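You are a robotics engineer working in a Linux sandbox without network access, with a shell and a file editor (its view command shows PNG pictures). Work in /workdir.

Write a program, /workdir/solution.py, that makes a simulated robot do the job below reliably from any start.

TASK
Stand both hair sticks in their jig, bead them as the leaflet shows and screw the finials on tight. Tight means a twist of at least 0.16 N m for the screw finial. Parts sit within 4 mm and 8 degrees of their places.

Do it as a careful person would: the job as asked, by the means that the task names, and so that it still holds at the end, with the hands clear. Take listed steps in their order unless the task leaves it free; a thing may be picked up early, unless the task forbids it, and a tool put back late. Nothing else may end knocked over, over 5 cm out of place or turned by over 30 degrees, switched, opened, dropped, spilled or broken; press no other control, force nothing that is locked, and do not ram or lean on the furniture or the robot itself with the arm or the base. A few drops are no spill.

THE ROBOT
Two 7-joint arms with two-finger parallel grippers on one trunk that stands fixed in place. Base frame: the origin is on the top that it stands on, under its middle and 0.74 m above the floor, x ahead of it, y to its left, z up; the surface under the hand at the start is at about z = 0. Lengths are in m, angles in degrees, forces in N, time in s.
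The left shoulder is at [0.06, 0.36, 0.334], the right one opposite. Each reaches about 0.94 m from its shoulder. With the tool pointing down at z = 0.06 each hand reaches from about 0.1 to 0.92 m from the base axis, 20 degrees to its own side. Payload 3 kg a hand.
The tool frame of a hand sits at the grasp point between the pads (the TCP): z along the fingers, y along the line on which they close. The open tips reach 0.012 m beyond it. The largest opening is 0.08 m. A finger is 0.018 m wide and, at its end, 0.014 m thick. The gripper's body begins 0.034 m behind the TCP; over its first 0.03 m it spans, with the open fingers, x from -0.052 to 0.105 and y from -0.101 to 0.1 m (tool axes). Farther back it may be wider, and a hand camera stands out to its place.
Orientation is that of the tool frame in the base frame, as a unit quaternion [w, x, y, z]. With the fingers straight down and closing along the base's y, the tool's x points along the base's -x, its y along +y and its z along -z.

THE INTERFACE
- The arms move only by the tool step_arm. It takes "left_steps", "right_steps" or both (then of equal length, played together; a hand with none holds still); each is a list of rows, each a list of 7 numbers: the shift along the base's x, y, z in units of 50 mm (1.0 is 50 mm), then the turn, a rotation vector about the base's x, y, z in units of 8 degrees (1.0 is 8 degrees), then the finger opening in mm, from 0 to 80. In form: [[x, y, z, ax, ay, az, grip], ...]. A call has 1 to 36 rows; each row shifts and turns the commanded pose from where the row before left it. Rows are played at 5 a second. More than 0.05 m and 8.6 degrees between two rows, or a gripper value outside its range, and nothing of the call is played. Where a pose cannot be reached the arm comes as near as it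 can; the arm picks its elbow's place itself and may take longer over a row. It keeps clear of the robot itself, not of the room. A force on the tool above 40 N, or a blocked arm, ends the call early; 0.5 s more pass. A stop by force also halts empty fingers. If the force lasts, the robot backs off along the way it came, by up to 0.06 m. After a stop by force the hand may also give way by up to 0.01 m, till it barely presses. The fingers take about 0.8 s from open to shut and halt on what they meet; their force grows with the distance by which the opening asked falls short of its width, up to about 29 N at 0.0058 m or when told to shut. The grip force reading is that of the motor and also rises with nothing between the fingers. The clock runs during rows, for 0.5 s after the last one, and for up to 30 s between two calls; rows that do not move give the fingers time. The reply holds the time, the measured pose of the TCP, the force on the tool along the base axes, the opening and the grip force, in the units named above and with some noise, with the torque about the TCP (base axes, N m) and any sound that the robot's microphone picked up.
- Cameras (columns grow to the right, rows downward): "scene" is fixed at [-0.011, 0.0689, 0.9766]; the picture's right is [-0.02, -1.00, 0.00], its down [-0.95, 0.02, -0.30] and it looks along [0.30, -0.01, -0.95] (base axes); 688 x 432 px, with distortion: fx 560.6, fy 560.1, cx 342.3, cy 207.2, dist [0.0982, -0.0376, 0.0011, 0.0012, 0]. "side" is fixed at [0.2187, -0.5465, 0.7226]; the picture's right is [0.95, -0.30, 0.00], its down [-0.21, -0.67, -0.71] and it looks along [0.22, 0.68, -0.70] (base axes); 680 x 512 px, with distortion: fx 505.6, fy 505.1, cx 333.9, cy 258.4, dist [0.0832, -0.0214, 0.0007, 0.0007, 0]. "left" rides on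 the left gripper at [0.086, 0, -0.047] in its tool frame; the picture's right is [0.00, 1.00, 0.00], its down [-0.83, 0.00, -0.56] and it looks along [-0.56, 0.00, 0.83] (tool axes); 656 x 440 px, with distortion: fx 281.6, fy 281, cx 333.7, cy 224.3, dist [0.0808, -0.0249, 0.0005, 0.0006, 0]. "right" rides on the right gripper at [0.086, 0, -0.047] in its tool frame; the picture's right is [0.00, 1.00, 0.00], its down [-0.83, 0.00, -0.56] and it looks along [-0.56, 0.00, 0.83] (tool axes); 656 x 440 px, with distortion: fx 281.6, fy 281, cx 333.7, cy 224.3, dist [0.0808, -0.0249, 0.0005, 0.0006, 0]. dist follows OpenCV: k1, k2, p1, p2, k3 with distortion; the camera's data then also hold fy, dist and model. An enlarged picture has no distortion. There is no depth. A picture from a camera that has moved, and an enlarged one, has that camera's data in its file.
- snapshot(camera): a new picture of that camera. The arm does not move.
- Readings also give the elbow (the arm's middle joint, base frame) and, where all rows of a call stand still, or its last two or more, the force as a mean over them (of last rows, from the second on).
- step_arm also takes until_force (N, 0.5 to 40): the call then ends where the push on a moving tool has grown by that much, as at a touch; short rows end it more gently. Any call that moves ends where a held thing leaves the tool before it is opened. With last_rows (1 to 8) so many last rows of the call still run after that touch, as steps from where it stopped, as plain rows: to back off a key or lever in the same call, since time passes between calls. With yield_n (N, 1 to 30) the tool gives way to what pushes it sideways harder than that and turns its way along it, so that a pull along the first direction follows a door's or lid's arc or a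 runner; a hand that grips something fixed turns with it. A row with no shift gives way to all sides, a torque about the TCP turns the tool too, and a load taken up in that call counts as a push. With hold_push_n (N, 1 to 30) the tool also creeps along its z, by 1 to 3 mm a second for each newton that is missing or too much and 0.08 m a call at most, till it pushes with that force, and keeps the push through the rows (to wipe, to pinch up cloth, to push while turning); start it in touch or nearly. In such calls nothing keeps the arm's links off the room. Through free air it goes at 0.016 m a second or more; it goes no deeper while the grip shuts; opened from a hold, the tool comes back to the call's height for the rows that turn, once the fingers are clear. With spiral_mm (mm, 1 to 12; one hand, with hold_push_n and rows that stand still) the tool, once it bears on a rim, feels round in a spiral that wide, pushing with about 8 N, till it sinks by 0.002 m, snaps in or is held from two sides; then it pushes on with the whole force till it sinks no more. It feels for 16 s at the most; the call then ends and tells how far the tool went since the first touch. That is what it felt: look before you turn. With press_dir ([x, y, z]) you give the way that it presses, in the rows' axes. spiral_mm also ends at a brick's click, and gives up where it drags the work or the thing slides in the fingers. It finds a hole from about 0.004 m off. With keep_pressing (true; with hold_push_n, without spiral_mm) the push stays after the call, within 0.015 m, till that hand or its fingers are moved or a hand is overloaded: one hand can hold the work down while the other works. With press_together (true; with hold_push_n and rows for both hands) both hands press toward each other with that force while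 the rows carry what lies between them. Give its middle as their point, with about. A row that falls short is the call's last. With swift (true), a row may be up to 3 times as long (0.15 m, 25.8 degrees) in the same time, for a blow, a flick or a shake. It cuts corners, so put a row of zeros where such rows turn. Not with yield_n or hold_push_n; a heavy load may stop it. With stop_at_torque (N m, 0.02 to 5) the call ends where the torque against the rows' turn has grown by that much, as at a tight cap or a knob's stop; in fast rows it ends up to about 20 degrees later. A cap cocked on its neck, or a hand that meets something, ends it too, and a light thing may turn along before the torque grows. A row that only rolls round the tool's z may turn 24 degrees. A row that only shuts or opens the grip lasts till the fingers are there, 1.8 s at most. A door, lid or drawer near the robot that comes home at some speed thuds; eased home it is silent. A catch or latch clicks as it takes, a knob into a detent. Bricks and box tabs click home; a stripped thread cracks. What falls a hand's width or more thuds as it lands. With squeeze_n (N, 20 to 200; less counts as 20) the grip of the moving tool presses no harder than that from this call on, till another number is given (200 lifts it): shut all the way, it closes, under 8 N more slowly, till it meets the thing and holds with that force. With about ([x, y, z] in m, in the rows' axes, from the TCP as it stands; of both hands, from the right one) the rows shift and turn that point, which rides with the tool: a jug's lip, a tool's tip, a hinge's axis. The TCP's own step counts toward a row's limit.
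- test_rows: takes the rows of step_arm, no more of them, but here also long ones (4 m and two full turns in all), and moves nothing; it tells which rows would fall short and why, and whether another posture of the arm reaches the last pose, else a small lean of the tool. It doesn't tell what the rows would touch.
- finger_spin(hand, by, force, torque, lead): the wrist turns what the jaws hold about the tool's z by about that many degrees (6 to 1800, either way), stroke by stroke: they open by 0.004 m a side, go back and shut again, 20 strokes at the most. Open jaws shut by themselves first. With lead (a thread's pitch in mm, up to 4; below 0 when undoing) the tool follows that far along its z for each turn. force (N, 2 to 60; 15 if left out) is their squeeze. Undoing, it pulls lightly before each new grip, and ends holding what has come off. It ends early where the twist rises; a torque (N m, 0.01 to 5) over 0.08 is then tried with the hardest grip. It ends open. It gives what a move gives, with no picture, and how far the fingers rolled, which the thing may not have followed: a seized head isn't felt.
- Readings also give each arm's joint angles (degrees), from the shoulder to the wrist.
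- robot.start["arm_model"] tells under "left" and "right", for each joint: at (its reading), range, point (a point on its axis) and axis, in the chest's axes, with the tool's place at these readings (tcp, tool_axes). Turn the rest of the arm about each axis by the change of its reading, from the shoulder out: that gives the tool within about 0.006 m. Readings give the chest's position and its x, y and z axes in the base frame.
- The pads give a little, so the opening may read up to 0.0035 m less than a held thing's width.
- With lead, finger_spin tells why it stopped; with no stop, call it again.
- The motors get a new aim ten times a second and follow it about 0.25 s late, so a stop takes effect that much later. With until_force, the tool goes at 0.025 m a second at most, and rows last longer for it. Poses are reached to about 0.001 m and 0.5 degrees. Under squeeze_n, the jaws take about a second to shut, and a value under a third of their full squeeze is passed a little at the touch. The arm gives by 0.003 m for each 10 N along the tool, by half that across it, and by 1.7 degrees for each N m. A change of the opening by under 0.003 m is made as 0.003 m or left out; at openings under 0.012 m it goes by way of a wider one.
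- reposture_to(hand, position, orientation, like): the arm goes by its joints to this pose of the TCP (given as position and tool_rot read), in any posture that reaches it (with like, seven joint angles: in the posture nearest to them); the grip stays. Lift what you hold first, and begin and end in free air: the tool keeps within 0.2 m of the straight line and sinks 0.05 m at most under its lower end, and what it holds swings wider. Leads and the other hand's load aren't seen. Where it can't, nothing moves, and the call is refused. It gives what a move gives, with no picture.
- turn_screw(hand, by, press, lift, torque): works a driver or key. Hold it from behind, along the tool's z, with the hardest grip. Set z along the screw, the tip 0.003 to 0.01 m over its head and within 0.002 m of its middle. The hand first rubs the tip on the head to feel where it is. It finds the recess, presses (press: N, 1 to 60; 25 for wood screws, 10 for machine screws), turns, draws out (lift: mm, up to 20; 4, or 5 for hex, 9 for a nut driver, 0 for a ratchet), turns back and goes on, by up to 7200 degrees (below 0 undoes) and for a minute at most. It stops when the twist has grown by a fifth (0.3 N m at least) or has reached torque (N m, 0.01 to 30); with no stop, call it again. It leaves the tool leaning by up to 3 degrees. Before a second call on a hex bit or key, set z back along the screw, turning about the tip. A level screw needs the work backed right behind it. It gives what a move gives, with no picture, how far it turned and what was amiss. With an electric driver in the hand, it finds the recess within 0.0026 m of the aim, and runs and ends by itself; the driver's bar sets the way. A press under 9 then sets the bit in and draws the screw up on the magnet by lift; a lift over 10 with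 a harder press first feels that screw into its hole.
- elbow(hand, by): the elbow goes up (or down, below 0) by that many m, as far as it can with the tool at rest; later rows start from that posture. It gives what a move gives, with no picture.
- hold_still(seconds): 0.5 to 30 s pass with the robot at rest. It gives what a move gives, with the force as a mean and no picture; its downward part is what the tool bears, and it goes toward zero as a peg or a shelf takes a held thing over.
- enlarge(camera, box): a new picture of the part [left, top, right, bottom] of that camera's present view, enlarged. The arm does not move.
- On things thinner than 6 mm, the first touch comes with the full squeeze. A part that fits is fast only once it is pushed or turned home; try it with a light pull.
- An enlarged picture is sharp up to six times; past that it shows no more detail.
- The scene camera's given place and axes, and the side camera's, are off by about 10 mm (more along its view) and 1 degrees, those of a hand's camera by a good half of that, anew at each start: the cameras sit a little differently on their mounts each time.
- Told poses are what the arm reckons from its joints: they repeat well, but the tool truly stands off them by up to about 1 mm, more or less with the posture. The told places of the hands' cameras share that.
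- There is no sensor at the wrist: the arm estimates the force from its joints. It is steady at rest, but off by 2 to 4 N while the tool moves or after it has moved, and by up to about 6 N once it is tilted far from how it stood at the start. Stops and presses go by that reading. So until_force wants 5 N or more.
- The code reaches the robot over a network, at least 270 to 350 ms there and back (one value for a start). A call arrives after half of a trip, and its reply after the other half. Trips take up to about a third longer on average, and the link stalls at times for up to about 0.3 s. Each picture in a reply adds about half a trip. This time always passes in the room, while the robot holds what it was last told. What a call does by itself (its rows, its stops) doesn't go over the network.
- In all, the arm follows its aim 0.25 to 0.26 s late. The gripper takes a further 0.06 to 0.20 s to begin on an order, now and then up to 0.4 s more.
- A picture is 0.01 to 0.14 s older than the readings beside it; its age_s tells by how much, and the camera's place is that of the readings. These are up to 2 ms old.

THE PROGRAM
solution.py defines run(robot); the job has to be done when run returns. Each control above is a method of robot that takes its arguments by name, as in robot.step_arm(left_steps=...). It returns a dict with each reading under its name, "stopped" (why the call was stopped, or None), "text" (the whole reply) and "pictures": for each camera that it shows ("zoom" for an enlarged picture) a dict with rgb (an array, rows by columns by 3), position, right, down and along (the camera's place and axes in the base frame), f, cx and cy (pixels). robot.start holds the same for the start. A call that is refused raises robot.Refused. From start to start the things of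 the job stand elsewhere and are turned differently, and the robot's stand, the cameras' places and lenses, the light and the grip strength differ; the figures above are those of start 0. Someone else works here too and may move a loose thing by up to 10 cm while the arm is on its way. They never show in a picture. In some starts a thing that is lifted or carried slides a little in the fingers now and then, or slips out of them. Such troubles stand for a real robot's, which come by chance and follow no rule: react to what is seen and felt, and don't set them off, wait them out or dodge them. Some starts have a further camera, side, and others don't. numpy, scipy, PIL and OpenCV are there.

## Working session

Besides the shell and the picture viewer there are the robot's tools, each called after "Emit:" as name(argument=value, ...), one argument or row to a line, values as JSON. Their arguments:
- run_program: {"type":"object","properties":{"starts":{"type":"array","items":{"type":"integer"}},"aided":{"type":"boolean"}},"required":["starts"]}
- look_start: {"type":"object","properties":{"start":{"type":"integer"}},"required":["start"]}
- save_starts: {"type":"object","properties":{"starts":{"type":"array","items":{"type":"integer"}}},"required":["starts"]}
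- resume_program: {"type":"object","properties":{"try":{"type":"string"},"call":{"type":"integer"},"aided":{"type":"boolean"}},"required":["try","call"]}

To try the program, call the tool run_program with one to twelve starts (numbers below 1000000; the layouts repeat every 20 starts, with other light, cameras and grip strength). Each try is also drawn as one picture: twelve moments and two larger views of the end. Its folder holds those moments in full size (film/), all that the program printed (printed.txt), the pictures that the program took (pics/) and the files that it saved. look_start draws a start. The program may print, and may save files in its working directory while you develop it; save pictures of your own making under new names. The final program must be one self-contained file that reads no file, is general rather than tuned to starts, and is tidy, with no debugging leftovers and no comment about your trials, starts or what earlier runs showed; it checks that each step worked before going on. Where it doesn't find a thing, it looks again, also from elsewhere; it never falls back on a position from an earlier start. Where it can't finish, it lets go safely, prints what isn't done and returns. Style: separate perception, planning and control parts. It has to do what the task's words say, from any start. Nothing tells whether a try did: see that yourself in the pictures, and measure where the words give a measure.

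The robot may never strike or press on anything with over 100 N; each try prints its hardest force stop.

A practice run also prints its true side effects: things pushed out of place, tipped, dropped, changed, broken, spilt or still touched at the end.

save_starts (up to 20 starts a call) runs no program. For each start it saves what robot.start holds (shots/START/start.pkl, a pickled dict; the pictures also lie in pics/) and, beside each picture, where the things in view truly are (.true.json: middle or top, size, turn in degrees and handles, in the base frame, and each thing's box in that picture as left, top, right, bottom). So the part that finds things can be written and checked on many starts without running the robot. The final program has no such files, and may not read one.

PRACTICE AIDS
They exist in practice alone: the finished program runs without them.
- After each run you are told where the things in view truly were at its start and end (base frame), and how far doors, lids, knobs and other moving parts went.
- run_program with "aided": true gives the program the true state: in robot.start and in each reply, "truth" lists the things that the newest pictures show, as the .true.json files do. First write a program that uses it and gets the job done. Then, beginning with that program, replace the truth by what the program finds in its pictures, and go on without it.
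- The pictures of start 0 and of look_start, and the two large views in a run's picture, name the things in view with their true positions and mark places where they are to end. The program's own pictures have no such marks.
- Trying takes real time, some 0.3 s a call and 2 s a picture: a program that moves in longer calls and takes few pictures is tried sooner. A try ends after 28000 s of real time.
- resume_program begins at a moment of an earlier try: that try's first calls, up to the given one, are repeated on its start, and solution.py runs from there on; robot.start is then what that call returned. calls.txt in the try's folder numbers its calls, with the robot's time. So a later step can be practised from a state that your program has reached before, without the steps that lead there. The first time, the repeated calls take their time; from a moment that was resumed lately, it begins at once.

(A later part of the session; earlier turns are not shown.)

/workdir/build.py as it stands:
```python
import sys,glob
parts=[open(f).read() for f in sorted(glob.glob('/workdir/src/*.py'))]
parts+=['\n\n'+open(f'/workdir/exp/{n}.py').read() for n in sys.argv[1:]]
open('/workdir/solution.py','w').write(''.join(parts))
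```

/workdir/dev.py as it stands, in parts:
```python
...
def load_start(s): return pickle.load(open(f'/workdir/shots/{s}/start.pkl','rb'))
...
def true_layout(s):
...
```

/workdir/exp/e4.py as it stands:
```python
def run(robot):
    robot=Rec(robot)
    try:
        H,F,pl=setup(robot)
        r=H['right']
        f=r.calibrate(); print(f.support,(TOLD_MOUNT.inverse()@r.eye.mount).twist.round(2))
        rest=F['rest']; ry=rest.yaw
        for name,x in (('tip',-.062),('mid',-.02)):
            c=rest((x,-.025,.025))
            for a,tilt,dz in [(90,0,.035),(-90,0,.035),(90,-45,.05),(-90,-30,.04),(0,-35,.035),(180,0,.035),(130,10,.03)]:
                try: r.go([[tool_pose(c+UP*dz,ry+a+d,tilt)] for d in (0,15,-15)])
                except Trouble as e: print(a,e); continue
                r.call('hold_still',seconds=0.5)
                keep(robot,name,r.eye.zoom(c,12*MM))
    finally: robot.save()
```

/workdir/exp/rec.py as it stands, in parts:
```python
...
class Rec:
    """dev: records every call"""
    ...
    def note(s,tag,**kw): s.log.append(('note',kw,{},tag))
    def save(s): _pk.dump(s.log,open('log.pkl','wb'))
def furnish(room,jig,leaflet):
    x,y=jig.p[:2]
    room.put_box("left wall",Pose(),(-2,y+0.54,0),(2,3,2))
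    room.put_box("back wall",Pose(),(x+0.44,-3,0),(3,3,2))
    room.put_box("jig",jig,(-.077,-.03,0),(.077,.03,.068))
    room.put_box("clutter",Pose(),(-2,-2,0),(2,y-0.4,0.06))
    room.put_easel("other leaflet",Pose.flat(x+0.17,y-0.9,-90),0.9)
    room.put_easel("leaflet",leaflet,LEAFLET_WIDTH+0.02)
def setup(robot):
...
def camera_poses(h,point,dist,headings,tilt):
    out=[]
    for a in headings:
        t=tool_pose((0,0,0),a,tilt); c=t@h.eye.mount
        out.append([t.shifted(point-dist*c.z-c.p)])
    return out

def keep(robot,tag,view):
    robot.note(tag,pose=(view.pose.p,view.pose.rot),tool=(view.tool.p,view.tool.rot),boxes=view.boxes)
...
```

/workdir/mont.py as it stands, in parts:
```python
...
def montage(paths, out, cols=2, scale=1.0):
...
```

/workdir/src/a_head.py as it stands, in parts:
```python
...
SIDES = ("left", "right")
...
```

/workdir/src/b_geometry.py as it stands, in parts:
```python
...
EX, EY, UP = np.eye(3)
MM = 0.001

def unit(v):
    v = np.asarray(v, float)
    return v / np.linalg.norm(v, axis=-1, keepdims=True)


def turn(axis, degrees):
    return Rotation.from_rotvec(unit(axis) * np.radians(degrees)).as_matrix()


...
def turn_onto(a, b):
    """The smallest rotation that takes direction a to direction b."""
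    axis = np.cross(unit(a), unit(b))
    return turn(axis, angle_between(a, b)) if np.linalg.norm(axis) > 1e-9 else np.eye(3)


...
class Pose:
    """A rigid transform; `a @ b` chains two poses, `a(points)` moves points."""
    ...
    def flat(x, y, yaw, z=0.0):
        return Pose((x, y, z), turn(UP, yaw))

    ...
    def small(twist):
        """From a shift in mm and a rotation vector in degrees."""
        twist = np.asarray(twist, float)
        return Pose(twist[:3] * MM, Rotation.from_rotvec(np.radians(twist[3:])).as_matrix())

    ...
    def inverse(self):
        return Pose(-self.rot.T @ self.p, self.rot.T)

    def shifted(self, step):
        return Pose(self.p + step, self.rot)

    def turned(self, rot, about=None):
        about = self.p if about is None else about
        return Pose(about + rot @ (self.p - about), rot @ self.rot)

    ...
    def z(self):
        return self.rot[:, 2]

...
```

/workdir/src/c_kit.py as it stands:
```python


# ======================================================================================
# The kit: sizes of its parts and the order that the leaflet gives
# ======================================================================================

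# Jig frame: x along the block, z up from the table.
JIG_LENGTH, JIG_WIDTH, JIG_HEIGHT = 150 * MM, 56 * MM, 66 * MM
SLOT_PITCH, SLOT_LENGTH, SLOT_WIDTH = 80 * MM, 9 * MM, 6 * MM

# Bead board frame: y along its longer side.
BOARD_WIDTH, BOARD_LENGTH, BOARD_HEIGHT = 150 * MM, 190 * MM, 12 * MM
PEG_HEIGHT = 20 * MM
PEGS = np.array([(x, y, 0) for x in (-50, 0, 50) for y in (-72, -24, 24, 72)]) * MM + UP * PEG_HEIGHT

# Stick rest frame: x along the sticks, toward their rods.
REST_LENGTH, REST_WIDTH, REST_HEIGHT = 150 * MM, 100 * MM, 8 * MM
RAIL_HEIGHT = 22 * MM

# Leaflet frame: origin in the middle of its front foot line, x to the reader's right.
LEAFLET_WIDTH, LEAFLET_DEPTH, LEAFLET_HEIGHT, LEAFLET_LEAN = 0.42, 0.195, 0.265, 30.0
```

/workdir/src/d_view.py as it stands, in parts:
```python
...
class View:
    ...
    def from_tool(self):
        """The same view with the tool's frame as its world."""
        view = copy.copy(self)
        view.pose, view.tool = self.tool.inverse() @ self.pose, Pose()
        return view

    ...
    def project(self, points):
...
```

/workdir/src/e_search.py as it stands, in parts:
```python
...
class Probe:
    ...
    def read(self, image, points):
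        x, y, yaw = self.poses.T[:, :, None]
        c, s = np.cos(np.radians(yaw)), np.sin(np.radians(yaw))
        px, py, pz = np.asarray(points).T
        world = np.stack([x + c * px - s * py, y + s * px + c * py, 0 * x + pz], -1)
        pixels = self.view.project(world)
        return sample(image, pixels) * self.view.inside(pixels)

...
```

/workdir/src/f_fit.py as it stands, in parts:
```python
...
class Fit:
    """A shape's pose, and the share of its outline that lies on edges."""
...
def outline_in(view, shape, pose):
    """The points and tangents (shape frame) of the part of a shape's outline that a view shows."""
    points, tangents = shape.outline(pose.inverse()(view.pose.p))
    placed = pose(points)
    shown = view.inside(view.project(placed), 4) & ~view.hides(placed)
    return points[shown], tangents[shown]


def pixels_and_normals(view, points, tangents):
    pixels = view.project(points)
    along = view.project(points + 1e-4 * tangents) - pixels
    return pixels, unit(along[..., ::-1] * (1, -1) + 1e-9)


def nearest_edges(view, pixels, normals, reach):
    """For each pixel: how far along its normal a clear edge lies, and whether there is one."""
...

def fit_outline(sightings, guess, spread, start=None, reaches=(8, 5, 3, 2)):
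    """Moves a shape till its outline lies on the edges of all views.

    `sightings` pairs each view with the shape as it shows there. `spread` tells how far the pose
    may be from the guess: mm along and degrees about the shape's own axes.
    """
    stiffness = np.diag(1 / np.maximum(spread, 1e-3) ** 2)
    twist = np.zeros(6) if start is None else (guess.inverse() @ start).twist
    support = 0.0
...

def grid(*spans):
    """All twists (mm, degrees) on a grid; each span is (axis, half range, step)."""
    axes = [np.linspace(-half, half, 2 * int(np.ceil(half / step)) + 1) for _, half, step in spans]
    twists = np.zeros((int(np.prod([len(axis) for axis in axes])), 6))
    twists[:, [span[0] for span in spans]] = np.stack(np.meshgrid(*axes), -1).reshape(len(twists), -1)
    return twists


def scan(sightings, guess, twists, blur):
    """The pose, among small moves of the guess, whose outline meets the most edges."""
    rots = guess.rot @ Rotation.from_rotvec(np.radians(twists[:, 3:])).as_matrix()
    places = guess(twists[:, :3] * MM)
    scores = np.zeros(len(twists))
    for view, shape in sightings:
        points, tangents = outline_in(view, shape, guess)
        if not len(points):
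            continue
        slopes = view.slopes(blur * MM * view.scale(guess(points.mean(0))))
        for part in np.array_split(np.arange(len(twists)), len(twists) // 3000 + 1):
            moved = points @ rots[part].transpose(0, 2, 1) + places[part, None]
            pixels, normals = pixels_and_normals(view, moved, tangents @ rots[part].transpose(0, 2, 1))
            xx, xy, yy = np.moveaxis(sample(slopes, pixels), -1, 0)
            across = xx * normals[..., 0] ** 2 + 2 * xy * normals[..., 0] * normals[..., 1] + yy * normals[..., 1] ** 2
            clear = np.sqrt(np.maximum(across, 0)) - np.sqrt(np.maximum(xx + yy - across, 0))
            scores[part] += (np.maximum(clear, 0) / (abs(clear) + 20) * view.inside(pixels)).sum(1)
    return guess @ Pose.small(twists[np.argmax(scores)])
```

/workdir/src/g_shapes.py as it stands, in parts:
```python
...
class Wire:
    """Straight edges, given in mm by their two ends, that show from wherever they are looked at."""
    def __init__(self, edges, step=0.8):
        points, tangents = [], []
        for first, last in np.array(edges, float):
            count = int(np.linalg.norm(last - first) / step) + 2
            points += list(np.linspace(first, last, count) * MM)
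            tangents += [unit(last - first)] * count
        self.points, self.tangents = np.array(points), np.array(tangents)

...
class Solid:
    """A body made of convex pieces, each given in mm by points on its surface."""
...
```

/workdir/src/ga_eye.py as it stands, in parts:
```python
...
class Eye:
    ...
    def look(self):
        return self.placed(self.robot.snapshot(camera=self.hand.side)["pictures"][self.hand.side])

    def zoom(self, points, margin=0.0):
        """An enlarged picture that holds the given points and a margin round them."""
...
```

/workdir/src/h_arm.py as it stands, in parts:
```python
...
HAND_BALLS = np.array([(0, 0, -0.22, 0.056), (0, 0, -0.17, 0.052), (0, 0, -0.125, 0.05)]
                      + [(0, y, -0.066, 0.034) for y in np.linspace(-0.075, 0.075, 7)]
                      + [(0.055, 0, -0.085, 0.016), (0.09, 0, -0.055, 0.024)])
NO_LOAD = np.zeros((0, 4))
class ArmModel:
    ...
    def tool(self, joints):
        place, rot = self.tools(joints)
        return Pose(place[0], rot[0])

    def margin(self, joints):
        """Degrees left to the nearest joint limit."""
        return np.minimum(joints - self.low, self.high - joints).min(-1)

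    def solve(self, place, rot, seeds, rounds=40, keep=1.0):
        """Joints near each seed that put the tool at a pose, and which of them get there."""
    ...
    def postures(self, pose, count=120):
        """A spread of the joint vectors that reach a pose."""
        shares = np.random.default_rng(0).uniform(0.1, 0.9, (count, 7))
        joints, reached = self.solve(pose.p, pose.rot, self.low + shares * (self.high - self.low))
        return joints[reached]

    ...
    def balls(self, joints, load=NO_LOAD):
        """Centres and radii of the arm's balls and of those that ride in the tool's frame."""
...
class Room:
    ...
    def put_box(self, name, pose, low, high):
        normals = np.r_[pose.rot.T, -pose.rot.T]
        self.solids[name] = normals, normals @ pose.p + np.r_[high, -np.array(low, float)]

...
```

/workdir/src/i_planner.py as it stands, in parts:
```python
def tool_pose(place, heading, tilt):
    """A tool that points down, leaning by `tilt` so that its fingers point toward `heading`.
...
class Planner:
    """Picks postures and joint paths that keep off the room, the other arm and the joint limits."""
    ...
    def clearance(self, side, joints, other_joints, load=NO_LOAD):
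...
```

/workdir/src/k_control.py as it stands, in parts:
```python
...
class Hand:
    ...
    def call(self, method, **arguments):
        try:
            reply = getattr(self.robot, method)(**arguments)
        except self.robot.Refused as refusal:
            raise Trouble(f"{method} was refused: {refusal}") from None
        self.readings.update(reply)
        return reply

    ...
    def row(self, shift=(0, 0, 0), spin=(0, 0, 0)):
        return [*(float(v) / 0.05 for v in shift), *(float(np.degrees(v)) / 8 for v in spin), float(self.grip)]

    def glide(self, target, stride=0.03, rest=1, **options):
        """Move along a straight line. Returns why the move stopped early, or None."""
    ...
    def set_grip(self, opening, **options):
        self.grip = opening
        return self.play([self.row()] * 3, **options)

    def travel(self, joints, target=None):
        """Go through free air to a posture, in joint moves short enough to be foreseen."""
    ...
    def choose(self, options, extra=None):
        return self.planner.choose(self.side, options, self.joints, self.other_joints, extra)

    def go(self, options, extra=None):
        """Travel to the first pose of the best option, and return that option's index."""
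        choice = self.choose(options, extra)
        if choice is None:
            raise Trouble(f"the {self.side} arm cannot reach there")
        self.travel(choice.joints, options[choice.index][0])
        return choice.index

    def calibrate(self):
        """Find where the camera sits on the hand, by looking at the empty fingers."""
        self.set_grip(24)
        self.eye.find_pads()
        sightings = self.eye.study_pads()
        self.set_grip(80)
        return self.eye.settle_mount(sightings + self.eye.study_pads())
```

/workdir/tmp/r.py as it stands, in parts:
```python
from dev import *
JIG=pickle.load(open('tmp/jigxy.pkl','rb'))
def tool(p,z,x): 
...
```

View /workdir/tmp/m.png

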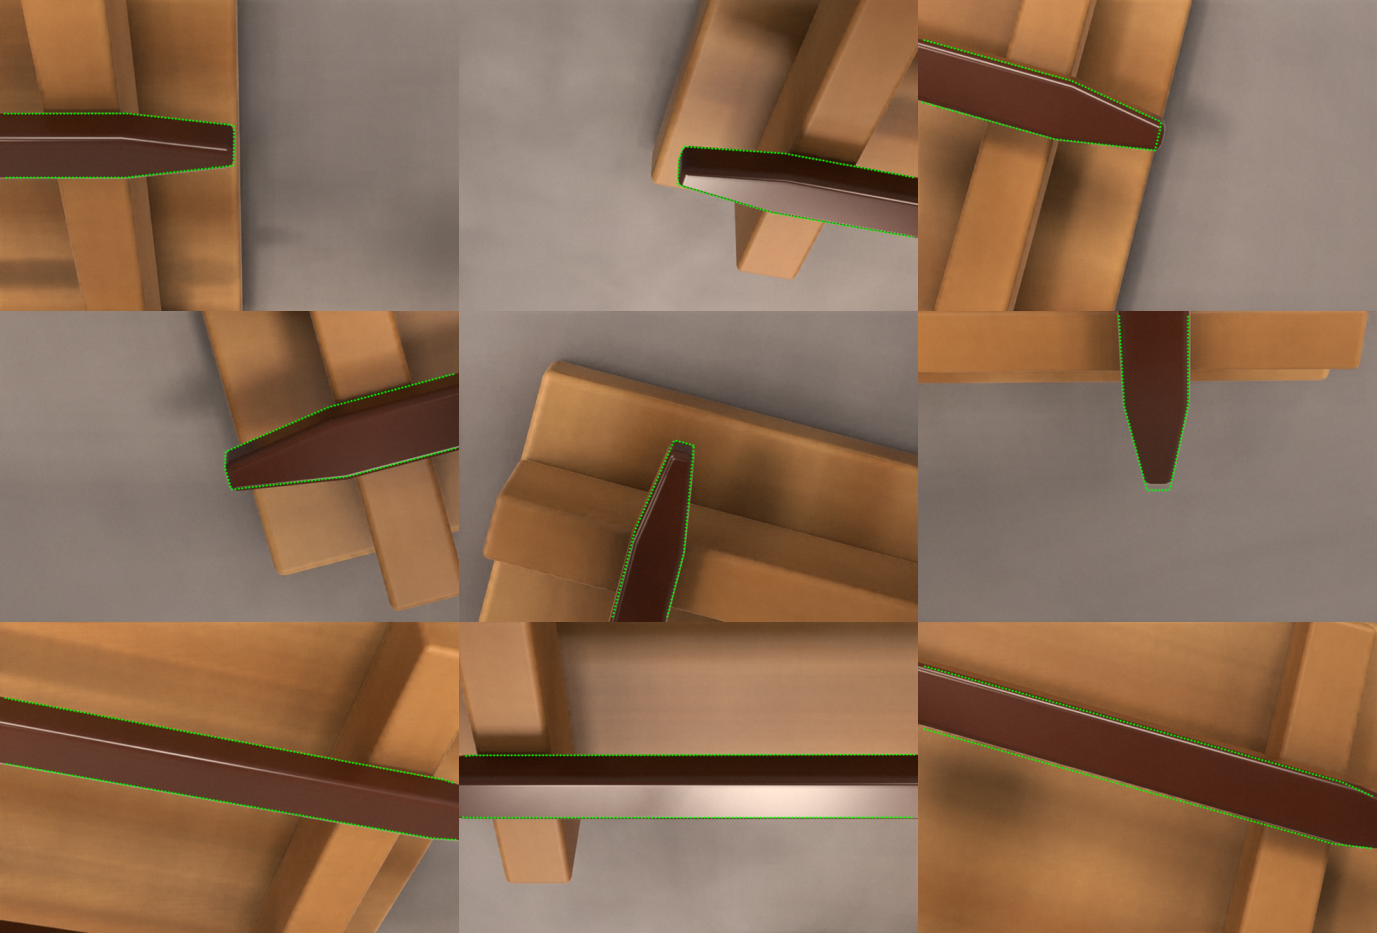

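```bash
cd /workdir; python3 - <<'E'
p='/workdir/src/f_fit.py'; s=open(p).read()
a=s.index("def fit_outline"); 
s=s[:a]+'''def nudged(pose, twist, pivot):
    """A pose moved along and turned about its own axes, which pass through the pivot."""
    move = Pose.small(twist)
    return pose @ move.shifted(pivot - move.rot @ pivot)


def fit_outline(sightings, guess, spread, pivot=ORIGIN, reaches=(8, 5, 3, 2)):
    """Moves a shape till its outline lies on the edges of all views.

    `sightings` pairs each view with the shape as it shows there. `spread` tells how far the pose
    may be from the guess: mm along and degrees about the shape's own axes.
    """
    stiffness = np.diag(1 / np.maximum(spread, 1e-3) ** 2)
    twist = np.zeros(6)
    support = 0.0
    for reach in reaches:
        pose = nudged(guess, twist, pivot)
        matches, count = [], 0
        for view, shape in sightings:
            points, tangents = outline_in(view, shape, pose)
            if len(points):
                pixels, normals = pixels_and_normals(view, pose(points), tangents @ pose.rot.T)
                offsets, clear = nearest_edges(view, pixels, normals, reach)
                matches.append((view, points[clear], (pixels + offsets[:, None] * normals)[clear], normals[clear]))
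                count += len(points)
        if sum(len(match[1]) for match in matches) < 8:
            return Fit(guess, 0.0)

        def misses(tried):
            moved = nudged(guess, tried, pivot)
            return np.concatenate([((view.project(moved(points)) - edges) * normals).sum(1)
                                   for view, points, edges, normals in matches])

        for _ in range(3):
            now = misses(twist)
            jacobian = np.stack([(misses(twist + 1e-3 * axis) - now) / 1e-3 for axis in np.eye(6)], 1)
            weighted = jacobian.T / (1 + (now / max(0.5, reach / 4)) ** 2)
            twist = twist - np.linalg.solve(weighted @ jacobian + stiffness, weighted @ now + stiffness @ twist)
        support = np.sum(abs(misses(twist)) < 1.2) / count
    return Fit(nudged(guess, twist, pivot), float(support))


'''+s[s.index("def grid"):]
s=s.replace('''def scan(sightings, guess, twists, blur):''','def scan(sightings, guess, twists, blur, pivot=ORIGIN):')
s=s.replace('''    places = guess(twists[:, :3] * MM)
''','''    places = guess(twists[:, :3] * MM + pivot) - rots @ pivot
''')
s=s.replace("return guess @ Pose.small(twists[np.argmax(scores)])","return nudged(guess, twists[np.argmax(scores)], pivot)")
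open(p,'w').write(s)
p='/workdir/src/b_geometry.py'; s=open(p).read()
s=s.replace("MM = 0.001","ORIGIN = np.zeros(3)\nMM = 0.001"); open(p,'w').write(s)
p='/workdir/src/c_kit.py'; s=open(p).read()
s=s.replace('''# Leaflet frame''','''# Stick frame: z from the blade's tip to the rod's end, x across the blade's width.
STICK_LENGTH, COLLAR_TOP = 184 * MM, 115 * MM
LYING_STICKS = [Pose((-75.5 * MM, y, 24.5 * MM), np.array([EY, UP, EX]).T) for y in (-25 * MM, 25 * MM)]

# Leaflet frame''')
open(p,'w').write(s)
E
cat >> src/g_shapes.py <<'E'


def ring(height, radius, sides=36):
    corners = np.array(turned([(height, radius)], sides))
    return list(zip(corners, np.roll(corners, -1, 0)))


def rectangle(x, length, width, z, corner=0.0):
    """The four sides of a level rectangle, each cut short by `corner` at its ends."""
    a, b = length / 2, width / 2
    return ([[(x - a + corner, y, z), (x + a - corner, y, z)] for y in (-b, b)]
            + [[(x + end, corner - b, z), (x + end, b - corner, z)] for end in (-a, a)])


def blade_section(height, width):
    corner = np.array([(np.cos(a), np.sin(a)) for a in np.radians([0, 30, 60, 90])]) * 0.6
    return [(i * (width / 2 - 0.6 + x), j * (1.9 + y), height) for x, y in corner for i in (-1, 1) for j in (-1, 1)]


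def bead_shape(height, waist, end, round_sides=False):
    """A bead standing on its foot: radius at its waist and at its ends, and the rims of its top."""
    levels = np.linspace(-1, 1, 21)
    radii = np.sqrt(waist ** 2 - (levels * height / 2) ** 2) if round_sides else waist - (waist - end) * levels ** 2
    rims = ring(height, 3.46) + ([] if round_sides else ring(height, end))
    return Solid(turned(zip((levels + 1) * height / 2, radii)), step=0.5, wire=Wire(rims))


BLADE = blade_section(0, 3.0) + blade_section(14, 7.8) + blade_section(109, 7.8)
COLLAR = turned([(109, 4.5), (112, 5.75), (115, 6.0)], 48)
ROD = turned([(115, 2.0), (182.8, 2.0), (184, 1.0)], 32)
STICK_SHAPE = Solid(BLADE, COLLAR, ROD)
JIG_SHAPE = Wire(rectangle(0, 149.55, 55.7, 0, 3) + rectangle(-40, 9.37, 6.3, 0, 1) + rectangle(40, 9.37, 6.3, 0, 1), 1.5)
SLOT_SHAPE = Wire(rectangle(0, 9.37, 6.3, 0, 1), 0.3)
PART_SHAPES = {"round": bead_shape(15, 8.98, 4.97, round_sides=True),
               "barrel": bead_shape(16.1, 7.5, 6.0),
               "spacer": bead_shape(8.1, 7.98, 6.2),
               "finial": Solid(turned([(0, 6.5), (3, 9.5), (13, 9.5), (19, 5.0)], 12), step=0.5,
                               wire=Wire(ring(19, 5.0, 12)))}
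E
python3 - <<'E'
p='/workdir/src/g_shapes.py'; s=open(p).read()
s=s.replace('''            count = int(np.linalg.norm(last - first) / step) + 2
            points += list(np.linspace(first, last, count) * MM)
''','''            count = int(np.linalg.norm(last - first) / step) + 1
            points += list(np.linspace(first, last, 2 * count + 1)[1::2] * MM)
''')
open(p,'w').write(s)
E
cat > exp/e5.py <<'E'
def show(reply,h,what):
    print(what,'t',reply['time'],'stop',reply['stopped'],'p',np.round(h.pose.p*1000,1),'F',h.force,'M',h.readings[h.side+'_moment'],'g',round(h.opening,1),h.readings[h.side+'_grasp_force'])
def stick_balls(held):
    return np.array([(*held((0,0,z)),0.008) for z in np.linspace(0,STICK_LENGTH,13)])
def run(robot):
    robot=Rec(robot)
    try:
        H,F,pl=setup(robot)
        r=H['right']; eye=r.eye
        f=r.calibrate()
        jig=Pose.flat(*F['jig'].p[:2],F['jig'].yaw%180,JIG_HEIGHT)
        V=[]
        for a in (90,180):
            r.go(camera_poses(r,jig.p,.2,[a,a+20,a-20],0)); r.call('hold_still',seconds=.5)
            V.append(eye.zoom(jig(JIG_SHAPE.points),15*MM))
        j=scan([(V[0],JIG_SHAPE)],jig,grid((0,24,1.5),(1,24,1.5),(5,4,1)),.8)
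        f=fit_outline([(v,JIG_SHAPE) for v in V],j,(5,5,3,.01,.01,3)); jig=f.pose; print('jig',f.support,jig.p,jig.yaw)
        for k in (0,1):
            stick=F['rest']@LYING_STICKS[k]
            alpha=35
            def grasp(stick): 
                heading=np.degrees(np.arctan2(stick.z[1],stick.z[0]))
                return tool_pose(stick((0,0,.076)),heading,-alpha)@Pose((0,0,-.0025))
            g=grasp(stick); r.set_grip(30)
            r.go([[g.shifted(UP*.1),g]]); r.call('hold_still',seconds=.5)
            v=eye.zoom(stick(np.array([(0,0,0),(0,0,STICK_LENGTH)])),20*MM); keep(robot,'lying',v)
            mid=UP*.09
            s0=scan([(v,STICK_SHAPE)],stick,grid((0,20,1.2),(2,24,2),(4,6,1)),.7,mid)
            f=fit_outline([(v,STICK_SHAPE)],s0,(3,.5,3,.1,2,.01),mid); stick=f.pose; print('stick',f.support,stick((0,0,.092)),stick.z)
            g=grasp(stick); V=[]
            for side in (-1,1):
                r.reach(g.shifted(UP*.03+side*.025*g.y),rest=3); V.append(eye.zoom(stick(np.array([(0,0,0),(0,0,.1)])),8*MM)); keep(robot,'lying2',V[-1])
            f=fit_outline([(v,STICK_SHAPE) for v in V],stick,(3,2,3,1,2,.01),mid); stick=f.pose; print('stick',f.support,stick((0,0,.092)),stick.z)
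            g=grasp(stick)
            r.reach(g.shifted(UP*.03)); r.reach(g,stride=.01,rest=2)
            v=eye.zoom(stick(np.array([(0,0,0),(0,0,.08)])),6*MM); keep(robot,'before',v)
            held=v.tool.inverse()@stick
            show(r.set_grip(0),r,'shut')
            r.reach(g.shifted(UP*.02),stride=.01); r.reach(g.shifted(UP*.12),rest=3); r.load=stick_balls(held)
            def inhand():
                v=eye.zoom((r.pose@held)(np.array([(0,0,0),(0,0,.08)])),6*MM); keep(robot,'held',v)
                f=fit_outline([(v.from_tool(),STICK_SHAPE)],held,(1,1,2,1,1,.01),UP*.076); print('held',f.support,(held.inverse()@f.pose).twist.round(2),round(r.opening,1)); return f.pose
            inhand()
            slot=jig@Pose(((1,-1)[k]*SLOT_PITCH/2,0,0))
            def placed(slot,up): return (slot@Pose.flat(0,0,flip)).shifted(UP*up)@held.inverse()
            opts=[]
            for flip in (0,180): opts.append([placed(slot,.04),placed(slot,-.055)])
            flip=(0,180)[r.go(opts)]; print('flip',flip,r.joints)
            h2=inhand(); held=Pose(held.p*(1,0,1)+h2.p*(0,1,0),held.rot)
            V=[]
            for side in (-1,1):
                r.reach(placed(slot,.02).shifted(side*.025*jig.x),rest=3); V.append(eye.zoom(slot.p,8*MM)); keep(robot,'slot',V[-1])
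            S=[(v,SLOT_SHAPE) for v in V]
            f=fit_outline(S,scan(S,slot,grid((0,3,.3),(1,3,.3),(2,2,.3)),.2),(2,2,2,.01,.01,.01)); print('slot',f.support,(slot.inverse()@f.pose).twist.round(2)); slot=f.pose
            for off in (0,.7,-.7,1.4,-1.4,2.1,-2.1):
                s2=slot.shifted(off*MM*slot.y)
                r.reach(placed(s2,.004),rest=3); keep(robot,'over',eye.zoom(slot.p,8*MM))
                st=r.glide(placed(s2,-.008),stride=.002,until_force=6); tip=(r.pose@held).p; show(r.readings,r,f'probe {off} tip {((tip-slot.p)*1000).round(1)}')
                keep(robot,'in',eye.zoom(slot.p,8*MM))
                if tip[2]<slot.p[2]-.004: break
            for d in (.02,.035,.05,.065):
                st=r.glide(placed(s2,-d),stride=.004,until_force=8); tip=(r.pose@held).p; show(r.readings,r,f'down tip {((tip-slot.p)*1000).round(1)}')
                if st: break
            keep(robot,'down',eye.look())
            show(r.set_grip(30),r,'open'); r.load=NO_LOAD
            r.reach(r.aim.shifted(-r.aim.z*.05),stride=.015,rest=3); keep(robot,'stood',eye.look())
            pl.room.put_box(f'stick{k}',slot,(-.008,-.008,0),(.008,.008,.14))
            r.reach(r.aim.shifted(UP*.1))
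        r.travel(pl.RESTING)
    finally: robot.save()
E
python3 build.py rec e5
```

```text
(no output)
```

Emit:
run_program(
  starts=[0],
  aided=true,
)

```text
start 0: the program crashed; ended at 32 s after 20 calls; force stops 0; side effects: none; picture: runs/008_start0/film.png
truly, at the start (base frame, m): hair stick middle [0.238, 0.312, 0.025], turned 15.0 degrees; spacer bead middle [0.303, -0.137, 0.024], turned -66.0 degrees; round bead middle [0.236, -0.222, 0.028], turned -66.0 degrees; barrel bead middle [0.239, -0.111, 0.028], turned -66.0 degrees; round bead middle [0.347, -0.117, 0.028], turned -66.0 degrees; spacer bead middle [0.279, -0.202, 0.024], turned -66.0 degrees; hair stick middle [0.287, 0.324, 0.025], turned 15.0 degrees; round bead middle [0.195, -0.131, 0.028], turned -66.0 degrees; barrel bead middle [0.323, -0.183, 0.028], turned -66.0 degrees; barrel bead middle [0.259, -0.157, 0.028], turned -66.0 degrees; round bead middle [0.326, -0.072, 0.028], turned -66.0 degrees; screw finial middle [0.215, -0.176, 0.03], turned 114.0 degrees; screw finial middle [0.367, -0.163, 0.03], turned 114.0 degrees; leaflet middle [0.59, 0.056, 0.133], turned -81.0 degrees; stick rest middle [0.258, 0.334, 0.011], turned -75.0 degrees; bead board middle [0.281, -0.147, 0.013], turned -66.0 degrees
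truly, at the end (base frame, m): hair stick middle [0.238, 0.312, 0.025], turned 15.0 degrees; spacer bead middle [0.303, -0.137, 0.024], turned -66.0 degrees; round bead middle [0.236, -0.222, 0.028], turned -66.0 degrees; barrel bead middle [0.239, -0.111, 0.028], turned -66.0 degrees; round bead middle [0.347, -0.117, 0.028], turned -66.0 degrees; spacer bead middle [0.279, -0.202, 0.024], turned -66.0 degrees; hair stick middle [0.287, 0.324, 0.025], turned 15.0 degrees; round bead middle [0.195, -0.131, 0.028], turned -66.0 degrees; barrel bead middle [0.323, -0.183, 0.028], turned -66.0 degrees; barrel bead middle [0.259, -0.157, 0.028], turned -66.0 degrees; round bead middle [0.326, -0.072, 0.028], turned -66.0 degrees; screw finial middle [0.215, -0.176, 0.03], turned 114.0 degrees; screw finial middle [0.367, -0.163, 0.03], turned 114.0 degrees; bead board middle [0.281, -0.147, 0.013], turned -66.0 degrees; leaflet middle [0.59, 0.056, 0.133], turned -81.0 degrees; stick rest middle [0.258, 0.334, 0.011], turned -75.0 degrees
jig 1.0 [0.2852191  0.07960948 0.0660007 ] 89.93827283945036
Traceback (most recent call last):
  File "solution.py", line 1087, in run
    r.go([[g.shifted(UP*.1),g]]); r.call('hold_still',seconds=.5)
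    ~~~~^^^^^^^^^^^^^^^^^^^^^^^^
  File "solution.py", line 1007, in go
    raise Trouble(f"the {self.side} arm cannot reach there")
<run_path>.Trouble: the right arm cannot reach there
```

```bash
cd /workdir; nproc; cat > tmp/reach.py <<'E'
from meas import *
exec(open('exp/rec.py').read())
JXY=pickle.load(open('tmp/jigxy.pkl','rb'))
def world(s):
    st=load_start(s); pl=Planner(st); L=true_layout(s); jig=Pose.flat(*JXY[s][:2],90)
    furnish(pl.room,jig,L['leaflet']); pl.room.put_box("board",L['board'],(-.075,-.095,0),(.075,.095,.042))
    L['jig']=jig.shifted(UP*.066)
    return pl,L
E
python3 - <<'E'
exec(open('tmp/reach.py').read())
from multiprocessing import Pool
def one(s):
    pl,L=world(s); R=pl.RESTING; out=f'{s:2d} '
    for side in SIDES:
        out+=f'| {side[0]} '
        for k in (0,1):
            stick=L['rest']@LYING_STICKS[k]; hd=np.degrees(np.arctan2(stick.z[1],stick.z[0]))
            for al in (20,35):
                g=tool_pose(stick((0,0,.076)),hd,-al)@Pose((0,0,-.0025)); held=g.inverse()@stick
                c=pl.choose(side,[[g.shifted(UP*.06),g]],R,R); out+=f'{c.cost:4.1f} ' if c else '  -  '
        out+=' ins '
        for al in (20,35):
          g=tool_pose(stick((0,0,.076)),hd,-al)@Pose((0,0,-.0025)); held=g.inverse()@stick
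          for k in (0,1):
            slot=L['jig']@Pose(((1,-1)[k]*.04,0,0))
            opts=[[(slot@Pose.flat(0,0,f)).shifted(UP*u)@held.inverse() for u in(.03,-.055)] for f in(0,180)]
            c=pl.choose(side,opts,R,R); out+=f'{c.cost:4.1f}{"nf"[opts[c.index][0].z[0]<0]} ' if c else '  -   '
    return out
with Pool(4) as p: print('\n'.join(p.map(one,range(20))))
E
```

```text
2multiprocessing.pool.RemoteTraceback: 
"""
Traceback (most recent call last):
  File "<stdin>", line 18, in one
TypeError: string indices must be integers, not 'numpy.bool'
"""

The above exception was the direct cause of the following exception:

Traceback (most recent call last):
  File "<stdin>", line 20, in <module>
TypeError: string indices must be integers, not 'numpy.bool'
```

```bash
cd /workdir; export OMP_NUM_THREADS=1 OPENBLAS_NUM_THREADS=1; time python3 - <<'E'
exec(open('tmp/reach.py').read())
from multiprocessing import Pool
def one(s):
    pl,L=world(s); R=pl.RESTING; out=f'{s:2d} '
    for side in SIDES:
        out+=f'| {side[0]} '
        for k in (0,1):
            stick=L['rest']@LYING_STICKS[k]; hd=np.degrees(np.arctan2(stick.z[1],stick.z[0]))
            for al in (20,35):
                g=tool_pose(stick((0,0,.076)),hd,-al)@Pose((0,0,-.0025)); held=g.inverse()@stick
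                c=pl.choose(side,[[g.shifted(UP*.06),g]],R,R); out+=f'{c.cost:4.1f} ' if c else '  -  '
        out+=' ins '
        for al in (20,35):
          g=tool_pose(stick((0,0,.076)),hd,-al)@Pose((0,0,-.0025)); held=g.inverse()@stick
          for k in (0,1):
            slot=L['jig']@Pose(((1,-1)[k]*.04,0,0))
            opts=[[(slot@Pose.flat(0,0,f)).shifted(UP*u)@held.inverse() for u in(.03,-.055)] for f in(0,180)]
            c=pl.choose(side,opts,R,R); out+=f'{c.cost:4.1f}{"nf"[int(opts[c.index][0].z[0]<0)]} ' if c else '  -   '
    return out
with Pool(2) as p: print('\n'.join(p.map(one,range(20))))
E
```

```text
 0 | l   -    -    -   2.4  ins   -     -    0.5f  0.5f | r   -    -   1.1  0.7  ins   -     -    0.5f  0.5f 
 1 | l   -    -    -   1.6  ins   -     -    0.5f  0.5f | r   -   1.5  0.6  0.7  ins   -     -    0.6f  0.6f 
 2 | l  1.0  0.4  0.6  0.3  ins   -     -    0.5f  0.5f | r  0.5  0.4  0.5  0.4  ins   -     -    0.5f  0.5f 
 3 | l  1.5  0.9  0.8  0.5  ins   -     -    0.5f  0.5f | r  0.6  0.6  2.2  0.5  ins   -     -    0.5f  0.5f 
 4 | l   -    -    -    -   ins   -     -    0.5f  0.5f | r   -    -   1.0  1.2  ins   -     -    0.5f  0.5f 
 5 | l   -    -    -    -   ins   -     -    0.5f  0.5f | r   -    -    -    -   ins   -     -    0.5f  0.5f 
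 6 | l  0.6  0.6  0.6  0.5  ins   -     -    0.6f  0.8f | r   -    -    -    -   ins   -     -     -     -   
 7 | l  2.0  0.8  1.4  0.6  ins   -     -    0.5f  0.5f | r  0.5  0.5  0.5  0.4  ins   -     -    0.5f  0.5f 
 8 | l  2.1  1.1  1.5  1.0  ins   -     -    0.5f  0.5f | r  0.7  1.1  0.6  1.0  ins   -     -    0.5f  0.5f 
 9 | l  1.7   -   1.1  0.7  ins   -     -    0.5f  0.5f | r  0.8   -   0.6  0.8  ins   -     -    0.5f  0.5f 
10 | l   -   2.4   -   1.3  ins   -     -    0.5f  0.5f | r  0.9  1.0  1.9  0.7  ins   -     -    0.5f  0.5f 
11 | l   -   3.1   -   1.3  ins   -     -    0.5f  0.5f | r  0.9  0.8  0.6  0.6  ins   -     -    0.5f  0.5f 
12 | l  1.1  1.3  0.9  0.9  ins   -     -    0.6f  0.7f | r   -    -    -    -   ins   -     -     -     -   
13 | l   -    -    -    -   ins   -     -    0.5f  0.5f | r   -    -   1.4  1.8  ins   -     -    0.5f  0.5f 
14 | l   -   1.9   -   1.3  ins   -     -    0.5f  0.5f | r  0.8  0.6  1.7  0.5  ins   -     -    0.5f  0.5f 
15 | l   -    -   0.4  0.3  ins   -     -    0.5f  0.5f | r   -    -   0.6  0.5  ins   -     -    0.5f  0.5f 
16 | l  2.3  1.3  1.4  0.8  ins   -     -    0.5f  0.5f | r  0.8  1.0  1.0  0.7  ins   -     -    0.5f  0.5f 
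17 | l   -    -    -    -   ins   -     -    0.5f  0.5f | r   -    -    -    -   ins   -     -    0.5f  0.5f 
18 | l   -   2.9  1.6  1.2  ins   -     -    0.5f  0.5f | r  0.5  0.7   -   0.7  ins   -     -    0.5f  0.5f 
19 | l  0.9  0.7  0.6  0.3  ins   -     -    0.5f  0.5f | r  0.5  0.8  0.4  0.4  ins   -     -    0.5f  0.5f 
real	0m6.456s
user	0m10.855s
sys	0m0.644s
```

```bash
cd /workdir; python3 - <<'E'
exec(open('tmp/reach.py').read())
for s in (0,4,5,9,13,15,17):
    pl,L=world(s); R=pl.RESTING
    for k in (0,1):
        stick=L['rest']@LYING_STICKS[k]; hd=np.degrees(np.arctan2(stick.z[1],stick.z[0]))
        g=tool_pose(stick((0,0,.076)),hd,-35)@Pose((0,0,-.0025))
        c=g(HAND_BALLS[:,:3]); r=HAND_BALLS[:,3]
        d={n:(((c@N.T-o).max(-1)-r).min().round(3),int(((c@N.T-o).max(-1)-r).argmin())) for n,(N,o) in pl.room.solids.items()}
        oc,orr,link=pl.arms['left'].balls(R); D=cdist(c,oc[0])-r[:,None]-orr; i,j=np.unravel_index(D.argmin(),D.shape)
        Q=pl.arms['right'].postures(g); m=pl.arms['right'].margin(Q); cl=pl.clearance('right',Q,R,)
        print(s,k,g.p.round(3),round(hd),sorted(d.items(),key=lambda t:t[1])[:2],'left arm',D.min().round(3),i,j,'margin',m.max().round(),'clear',cl[m>4].max().round(3) if (m>4).any() else None)
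montage([bgr(load_start(s)['pictures']['scene']['rgb']) for s in (4,5,13,15,17,9)],'tmp/m.png',2)
E
```

```text
0 0 [0.235 0.326 0.027] -75 [('jig', (np.float64(0.044), 2)), ('table', (np.float64(0.047), 3))] left arm 0.012 3 0 margin 44.0 clear -0.008
0 1 [0.283 0.339 0.027] -75 [('jig', (np.float64(0.046), 1)), ('table', (np.float64(0.047), 3))] left arm 0.046 3 0 margin 40.0 clear 0.026
4 0 [0.234 0.299 0.027] -109 [('table', (np.float64(0.047), 3)), ('jig', (np.float64(0.049), 1))] left arm -0.015 3 0 margin 44.0 clear -0.035
4 1 [0.281 0.283 0.027] -109 [('jig', (np.float64(0.046), 1)), ('table', (np.float64(0.047), 3))] left arm 0.032 3 0 margin 43.0 clear 0.012
5 0 [0.102 0.16  0.027] -87 [('mast foot', (np.float64(-0.019), 2)), ('jig', (np.float64(-0.01), 9))] left arm 0.053 11 0 margin 28.0 clear -0.019
5 1 [0.152 0.162 0.027] -87 [('jig', (np.float64(-0.018), 8)), ('mast foot', (np.float64(0.027), 3))] left arm 0.069 11 0 margin 31.0 clear -0.018
9 0 [0.275 0.214 0.027] -69 [('jig', (np.float64(-0.0), 3)), ('table', (np.float64(0.047), 3))] left arm 0.113 11 0 margin 60.0 clear -0.0
9 1 [0.322 0.232 0.027] -69 [('jig', (np.float64(0.018), 3)), ('table', (np.float64(0.047), 3))] left arm 0.147 11 0 margin 56.0 clear 0.018
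13 0 [0.221 0.305 0.027] -92 [('jig', (np.float64(0.036), 2)), ('table', (np.float64(0.047), 3))] left arm -0.008 3 0 margin 41.0 clear -0.028
13 1 [0.27  0.304 0.027] -92 [('jig', (np.float64(0.034), 2)), ('table', (np.float64(0.047), 3))] left arm 0.031 3 0 margin 41.0 clear 0.011
15 0 [0.331 0.093 0.027] -67 [('jig', (np.float64(-0.016), 3)), ('table', (np.float64(0.047), 3))] left arm 0.225 11 0 margin 46.0 clear -0.016
15 1 [0.377 0.112 0.027] -67 [('jig', (np.float64(0.03), 3)), ('table', (np.float64(0.047), 3))] left arm 0.249 11 0 margin 53.0 clear 0.03
17 0 [0.201 0.255 0.027] -120 [('jig', (np.float64(-0.012), 9)), ('mast foot', (np.float64(0.031), 0))] left arm -0.015 3 0 margin 47.0 clear -0.035
17 1 [0.244 0.23  0.027] -120 [('jig', (np.float64(-0.021), 8)), ('table', (np.float64(0.047), 3))] left arm 0.029 3 0 margin 42.0 clear -0.021
```

View /workdir/tmp/m.png

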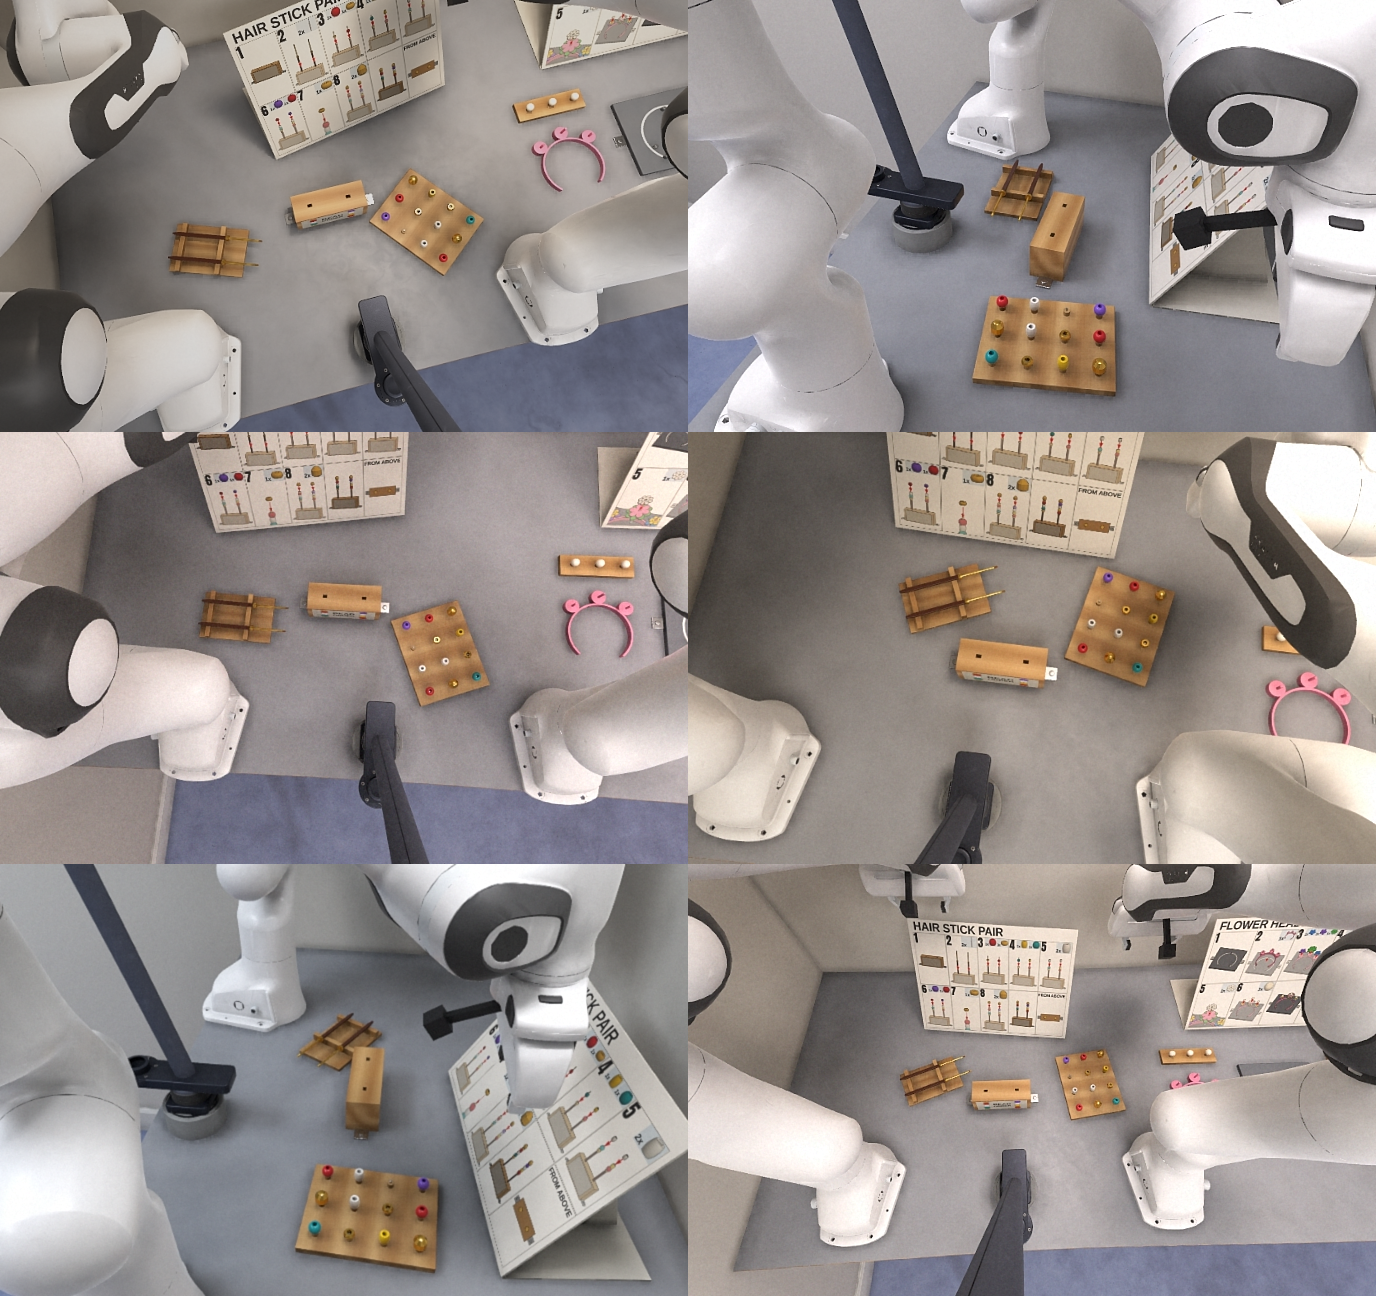

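```bash
cd /workdir; cat > exp/e6.py <<'E'
def look_from(h,eye_at,target,rolls=range(0,360,30)):
    z=unit(np.array(target)-eye_at); base=turn_onto(UP,z)
    h.go([[Pose(eye_at,base@turn(UP,a))@h.eye.mount.inverse()] for a in rolls]); h.call('hold_still',seconds=.5)
def run(robot):
    robot=Rec(robot)
    try:
        H,F,pl=setup(robot)
        r=H['right']; l=H['left']; r.calibrate()
        T=np.array([.3,.25,.42])
        for hd in (180,90,270):
            l.go([[tool_pose(T,hd,0)]]); l.call('hold_still',seconds=.5)
            robot.note('left',p=l.pose.p,rot=l.pose.rot)
            look_from(r,T+(0,-.45,.06),T+UP*.1)
            keep(robot,'hand',r.eye.zoom(T+UP*.1,.12))
        l.travel(pl.RESTING)
        B=np.array([.06,.36,.1])
        for e in [(.35,.12,.2),(.1,.1,.3),(.42,.36,.3)]:
            try: look_from(r,np.array(e),B); keep(robot,'base',r.eye.zoom(B,.13))
            except Trouble as t: print(t)
        B=np.array([0,0,.08])
        for e in [(.3,0,.25),(.08,-.25,.2),(.15,.2,.3)]:
            try: look_from(r,np.array(e),B); keep(robot,'mast',r.eye.zoom(B,.11))
            except Trouble as t: print(t)
        # self-clearance of the controller
        for hd,tilt,z in [(-90,-35,.03),(-90,0,.03),(0,0,.03),(180,0,.03)]:
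            g=tool_pose((.33,.33,.2),hd,tilt); r.go([[g]])
            rows=[r.row((0,0,z-.2))]+[r.row((-.006,0,0))]*34
            t=robot.test_rows(right_steps=rows)['text']; print(hd,tilt,t[:420].replace('\n',' | '))
    finally: robot.save()
E
python3 build.py rec e6
```

```text
(no output)
```

Emit:
run_program(
  starts=[13],
  aided=true,
)

```text
start 13: the program ran to its end; ended at 116 s after 63 calls; force stops 0; side effects: none; picture: runs/009_start13/film.png
truly, at the start (base frame, m): hair stick middle [0.22, 0.291, 0.025], turned -2.0 degrees; spacer bead middle [0.215, -0.116, 0.024], turned -69.0 degrees; round bead middle [0.143, -0.196, 0.028], turned -69.0 degrees; barrel bead middle [0.152, -0.086, 0.028], turned -69.0 degrees; round bead middle [0.259, -0.099, 0.028], turned -69.0 degrees; spacer bead middle [0.187, -0.179, 0.024], turned -69.0 degrees; hair stick middle [0.27, 0.289, 0.025], turned -2.0 degrees; round bead middle [0.107, -0.103, 0.028], turned -69.0 degrees; barrel bead middle [0.232, -0.162, 0.028], turned -69.0 degrees; barrel bead middle [0.17, -0.133, 0.028], turned -69.0 degrees; round bead middle [0.242, -0.052, 0.028], turned -69.0 degrees; screw finial middle [0.125, -0.15, 0.03], turned 111.0 degrees; screw finial middle [0.277, -0.145, 0.03], turned 111.0 degrees; leaflet middle [0.563, 0.18, 0.133], turned -81.0 degrees; stick rest middle [0.246, 0.307, 0.011], turned -92.0 degrees
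truly, at the end (base frame, m): hair stick middle [0.22, 0.291, 0.025], turned -2.0 degrees; spacer bead middle [0.215, -0.116, 0.024], turned -69.0 degrees; round bead middle [0.143, -0.196, 0.028], turned -69.0 degrees; barrel bead middle [0.152, -0.086, 0.028], turned -69.0 degrees; round bead middle [0.259, -0.099, 0.028], turned -69.0 degrees; spacer bead middle [0.187, -0.179, 0.024], turned -69.0 degrees; hair stick middle [0.27, 0.289, 0.025], turned -2.0 degrees; round bead middle [0.107, -0.103, 0.028], turned -69.0 degrees; barrel bead middle [0.232, -0.162, 0.028], turned -69.0 degrees; barrel bead middle [0.17, -0.133, 0.028], turned -69.0 degrees; round bead middle [0.242, -0.052, 0.028], turned -69.0 degrees; screw finial middle [0.125, -0.15, 0.03], turned 111.0 degrees; screw finial middle [0.277, -0.145, 0.03], turned 111.0 degrees; stick rest middle [0.246, 0.307, 0.011], turned -92.0 degrees; leaflet middle [0.563, 0.18, 0.133], turned -81.0 degrees
the right arm cannot reach there
-90 -35 right hand would fall short: row 14, 15, 16, 17, 18, 19, 20, 21, 22, 23, 24, 25, 26, 27, 28, 29, 30, 31, 32, 33, 34, 35 (row 14: the arm would meet the robot's body; short by 0.003 m and 0.0 degrees; no clear posture reaches the last pose from here)
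-90 0 right hand would fall short: row 13, 14, 15, 16, 17, 18, 19, 20, 21, 22, 23, 24, 25, 26, 27, 28, 29, 30, 31, 32, 33, 34, 35 (row 13: the arm would meet the robot's body; short by 0.004 m and 0.0 degrees; no clear posture reaches the last pose from here)
0 0 right hand would fall short: row 12, 13, 14, 15, 16, 17, 18, 19, 20, 21, 22, 23, 24, 25, 26, 27, 28, 29, 30, 31, 32, 33, 34, 35 (row 12: the arm would meet the robot's body; short by 0.007 m and 0.0 degrees; no clear posture reaches the last pose from here)
180 0 right hand would fall short: row 21, 22, 23, 24, 25, 26, 27, 28, 29, 30, 31, 32, 33, 34, 35 (row 21: the arm would meet the other arm; short by 0.005 m and 0.0 degrees; no clear posture reaches the last pose from here)
```

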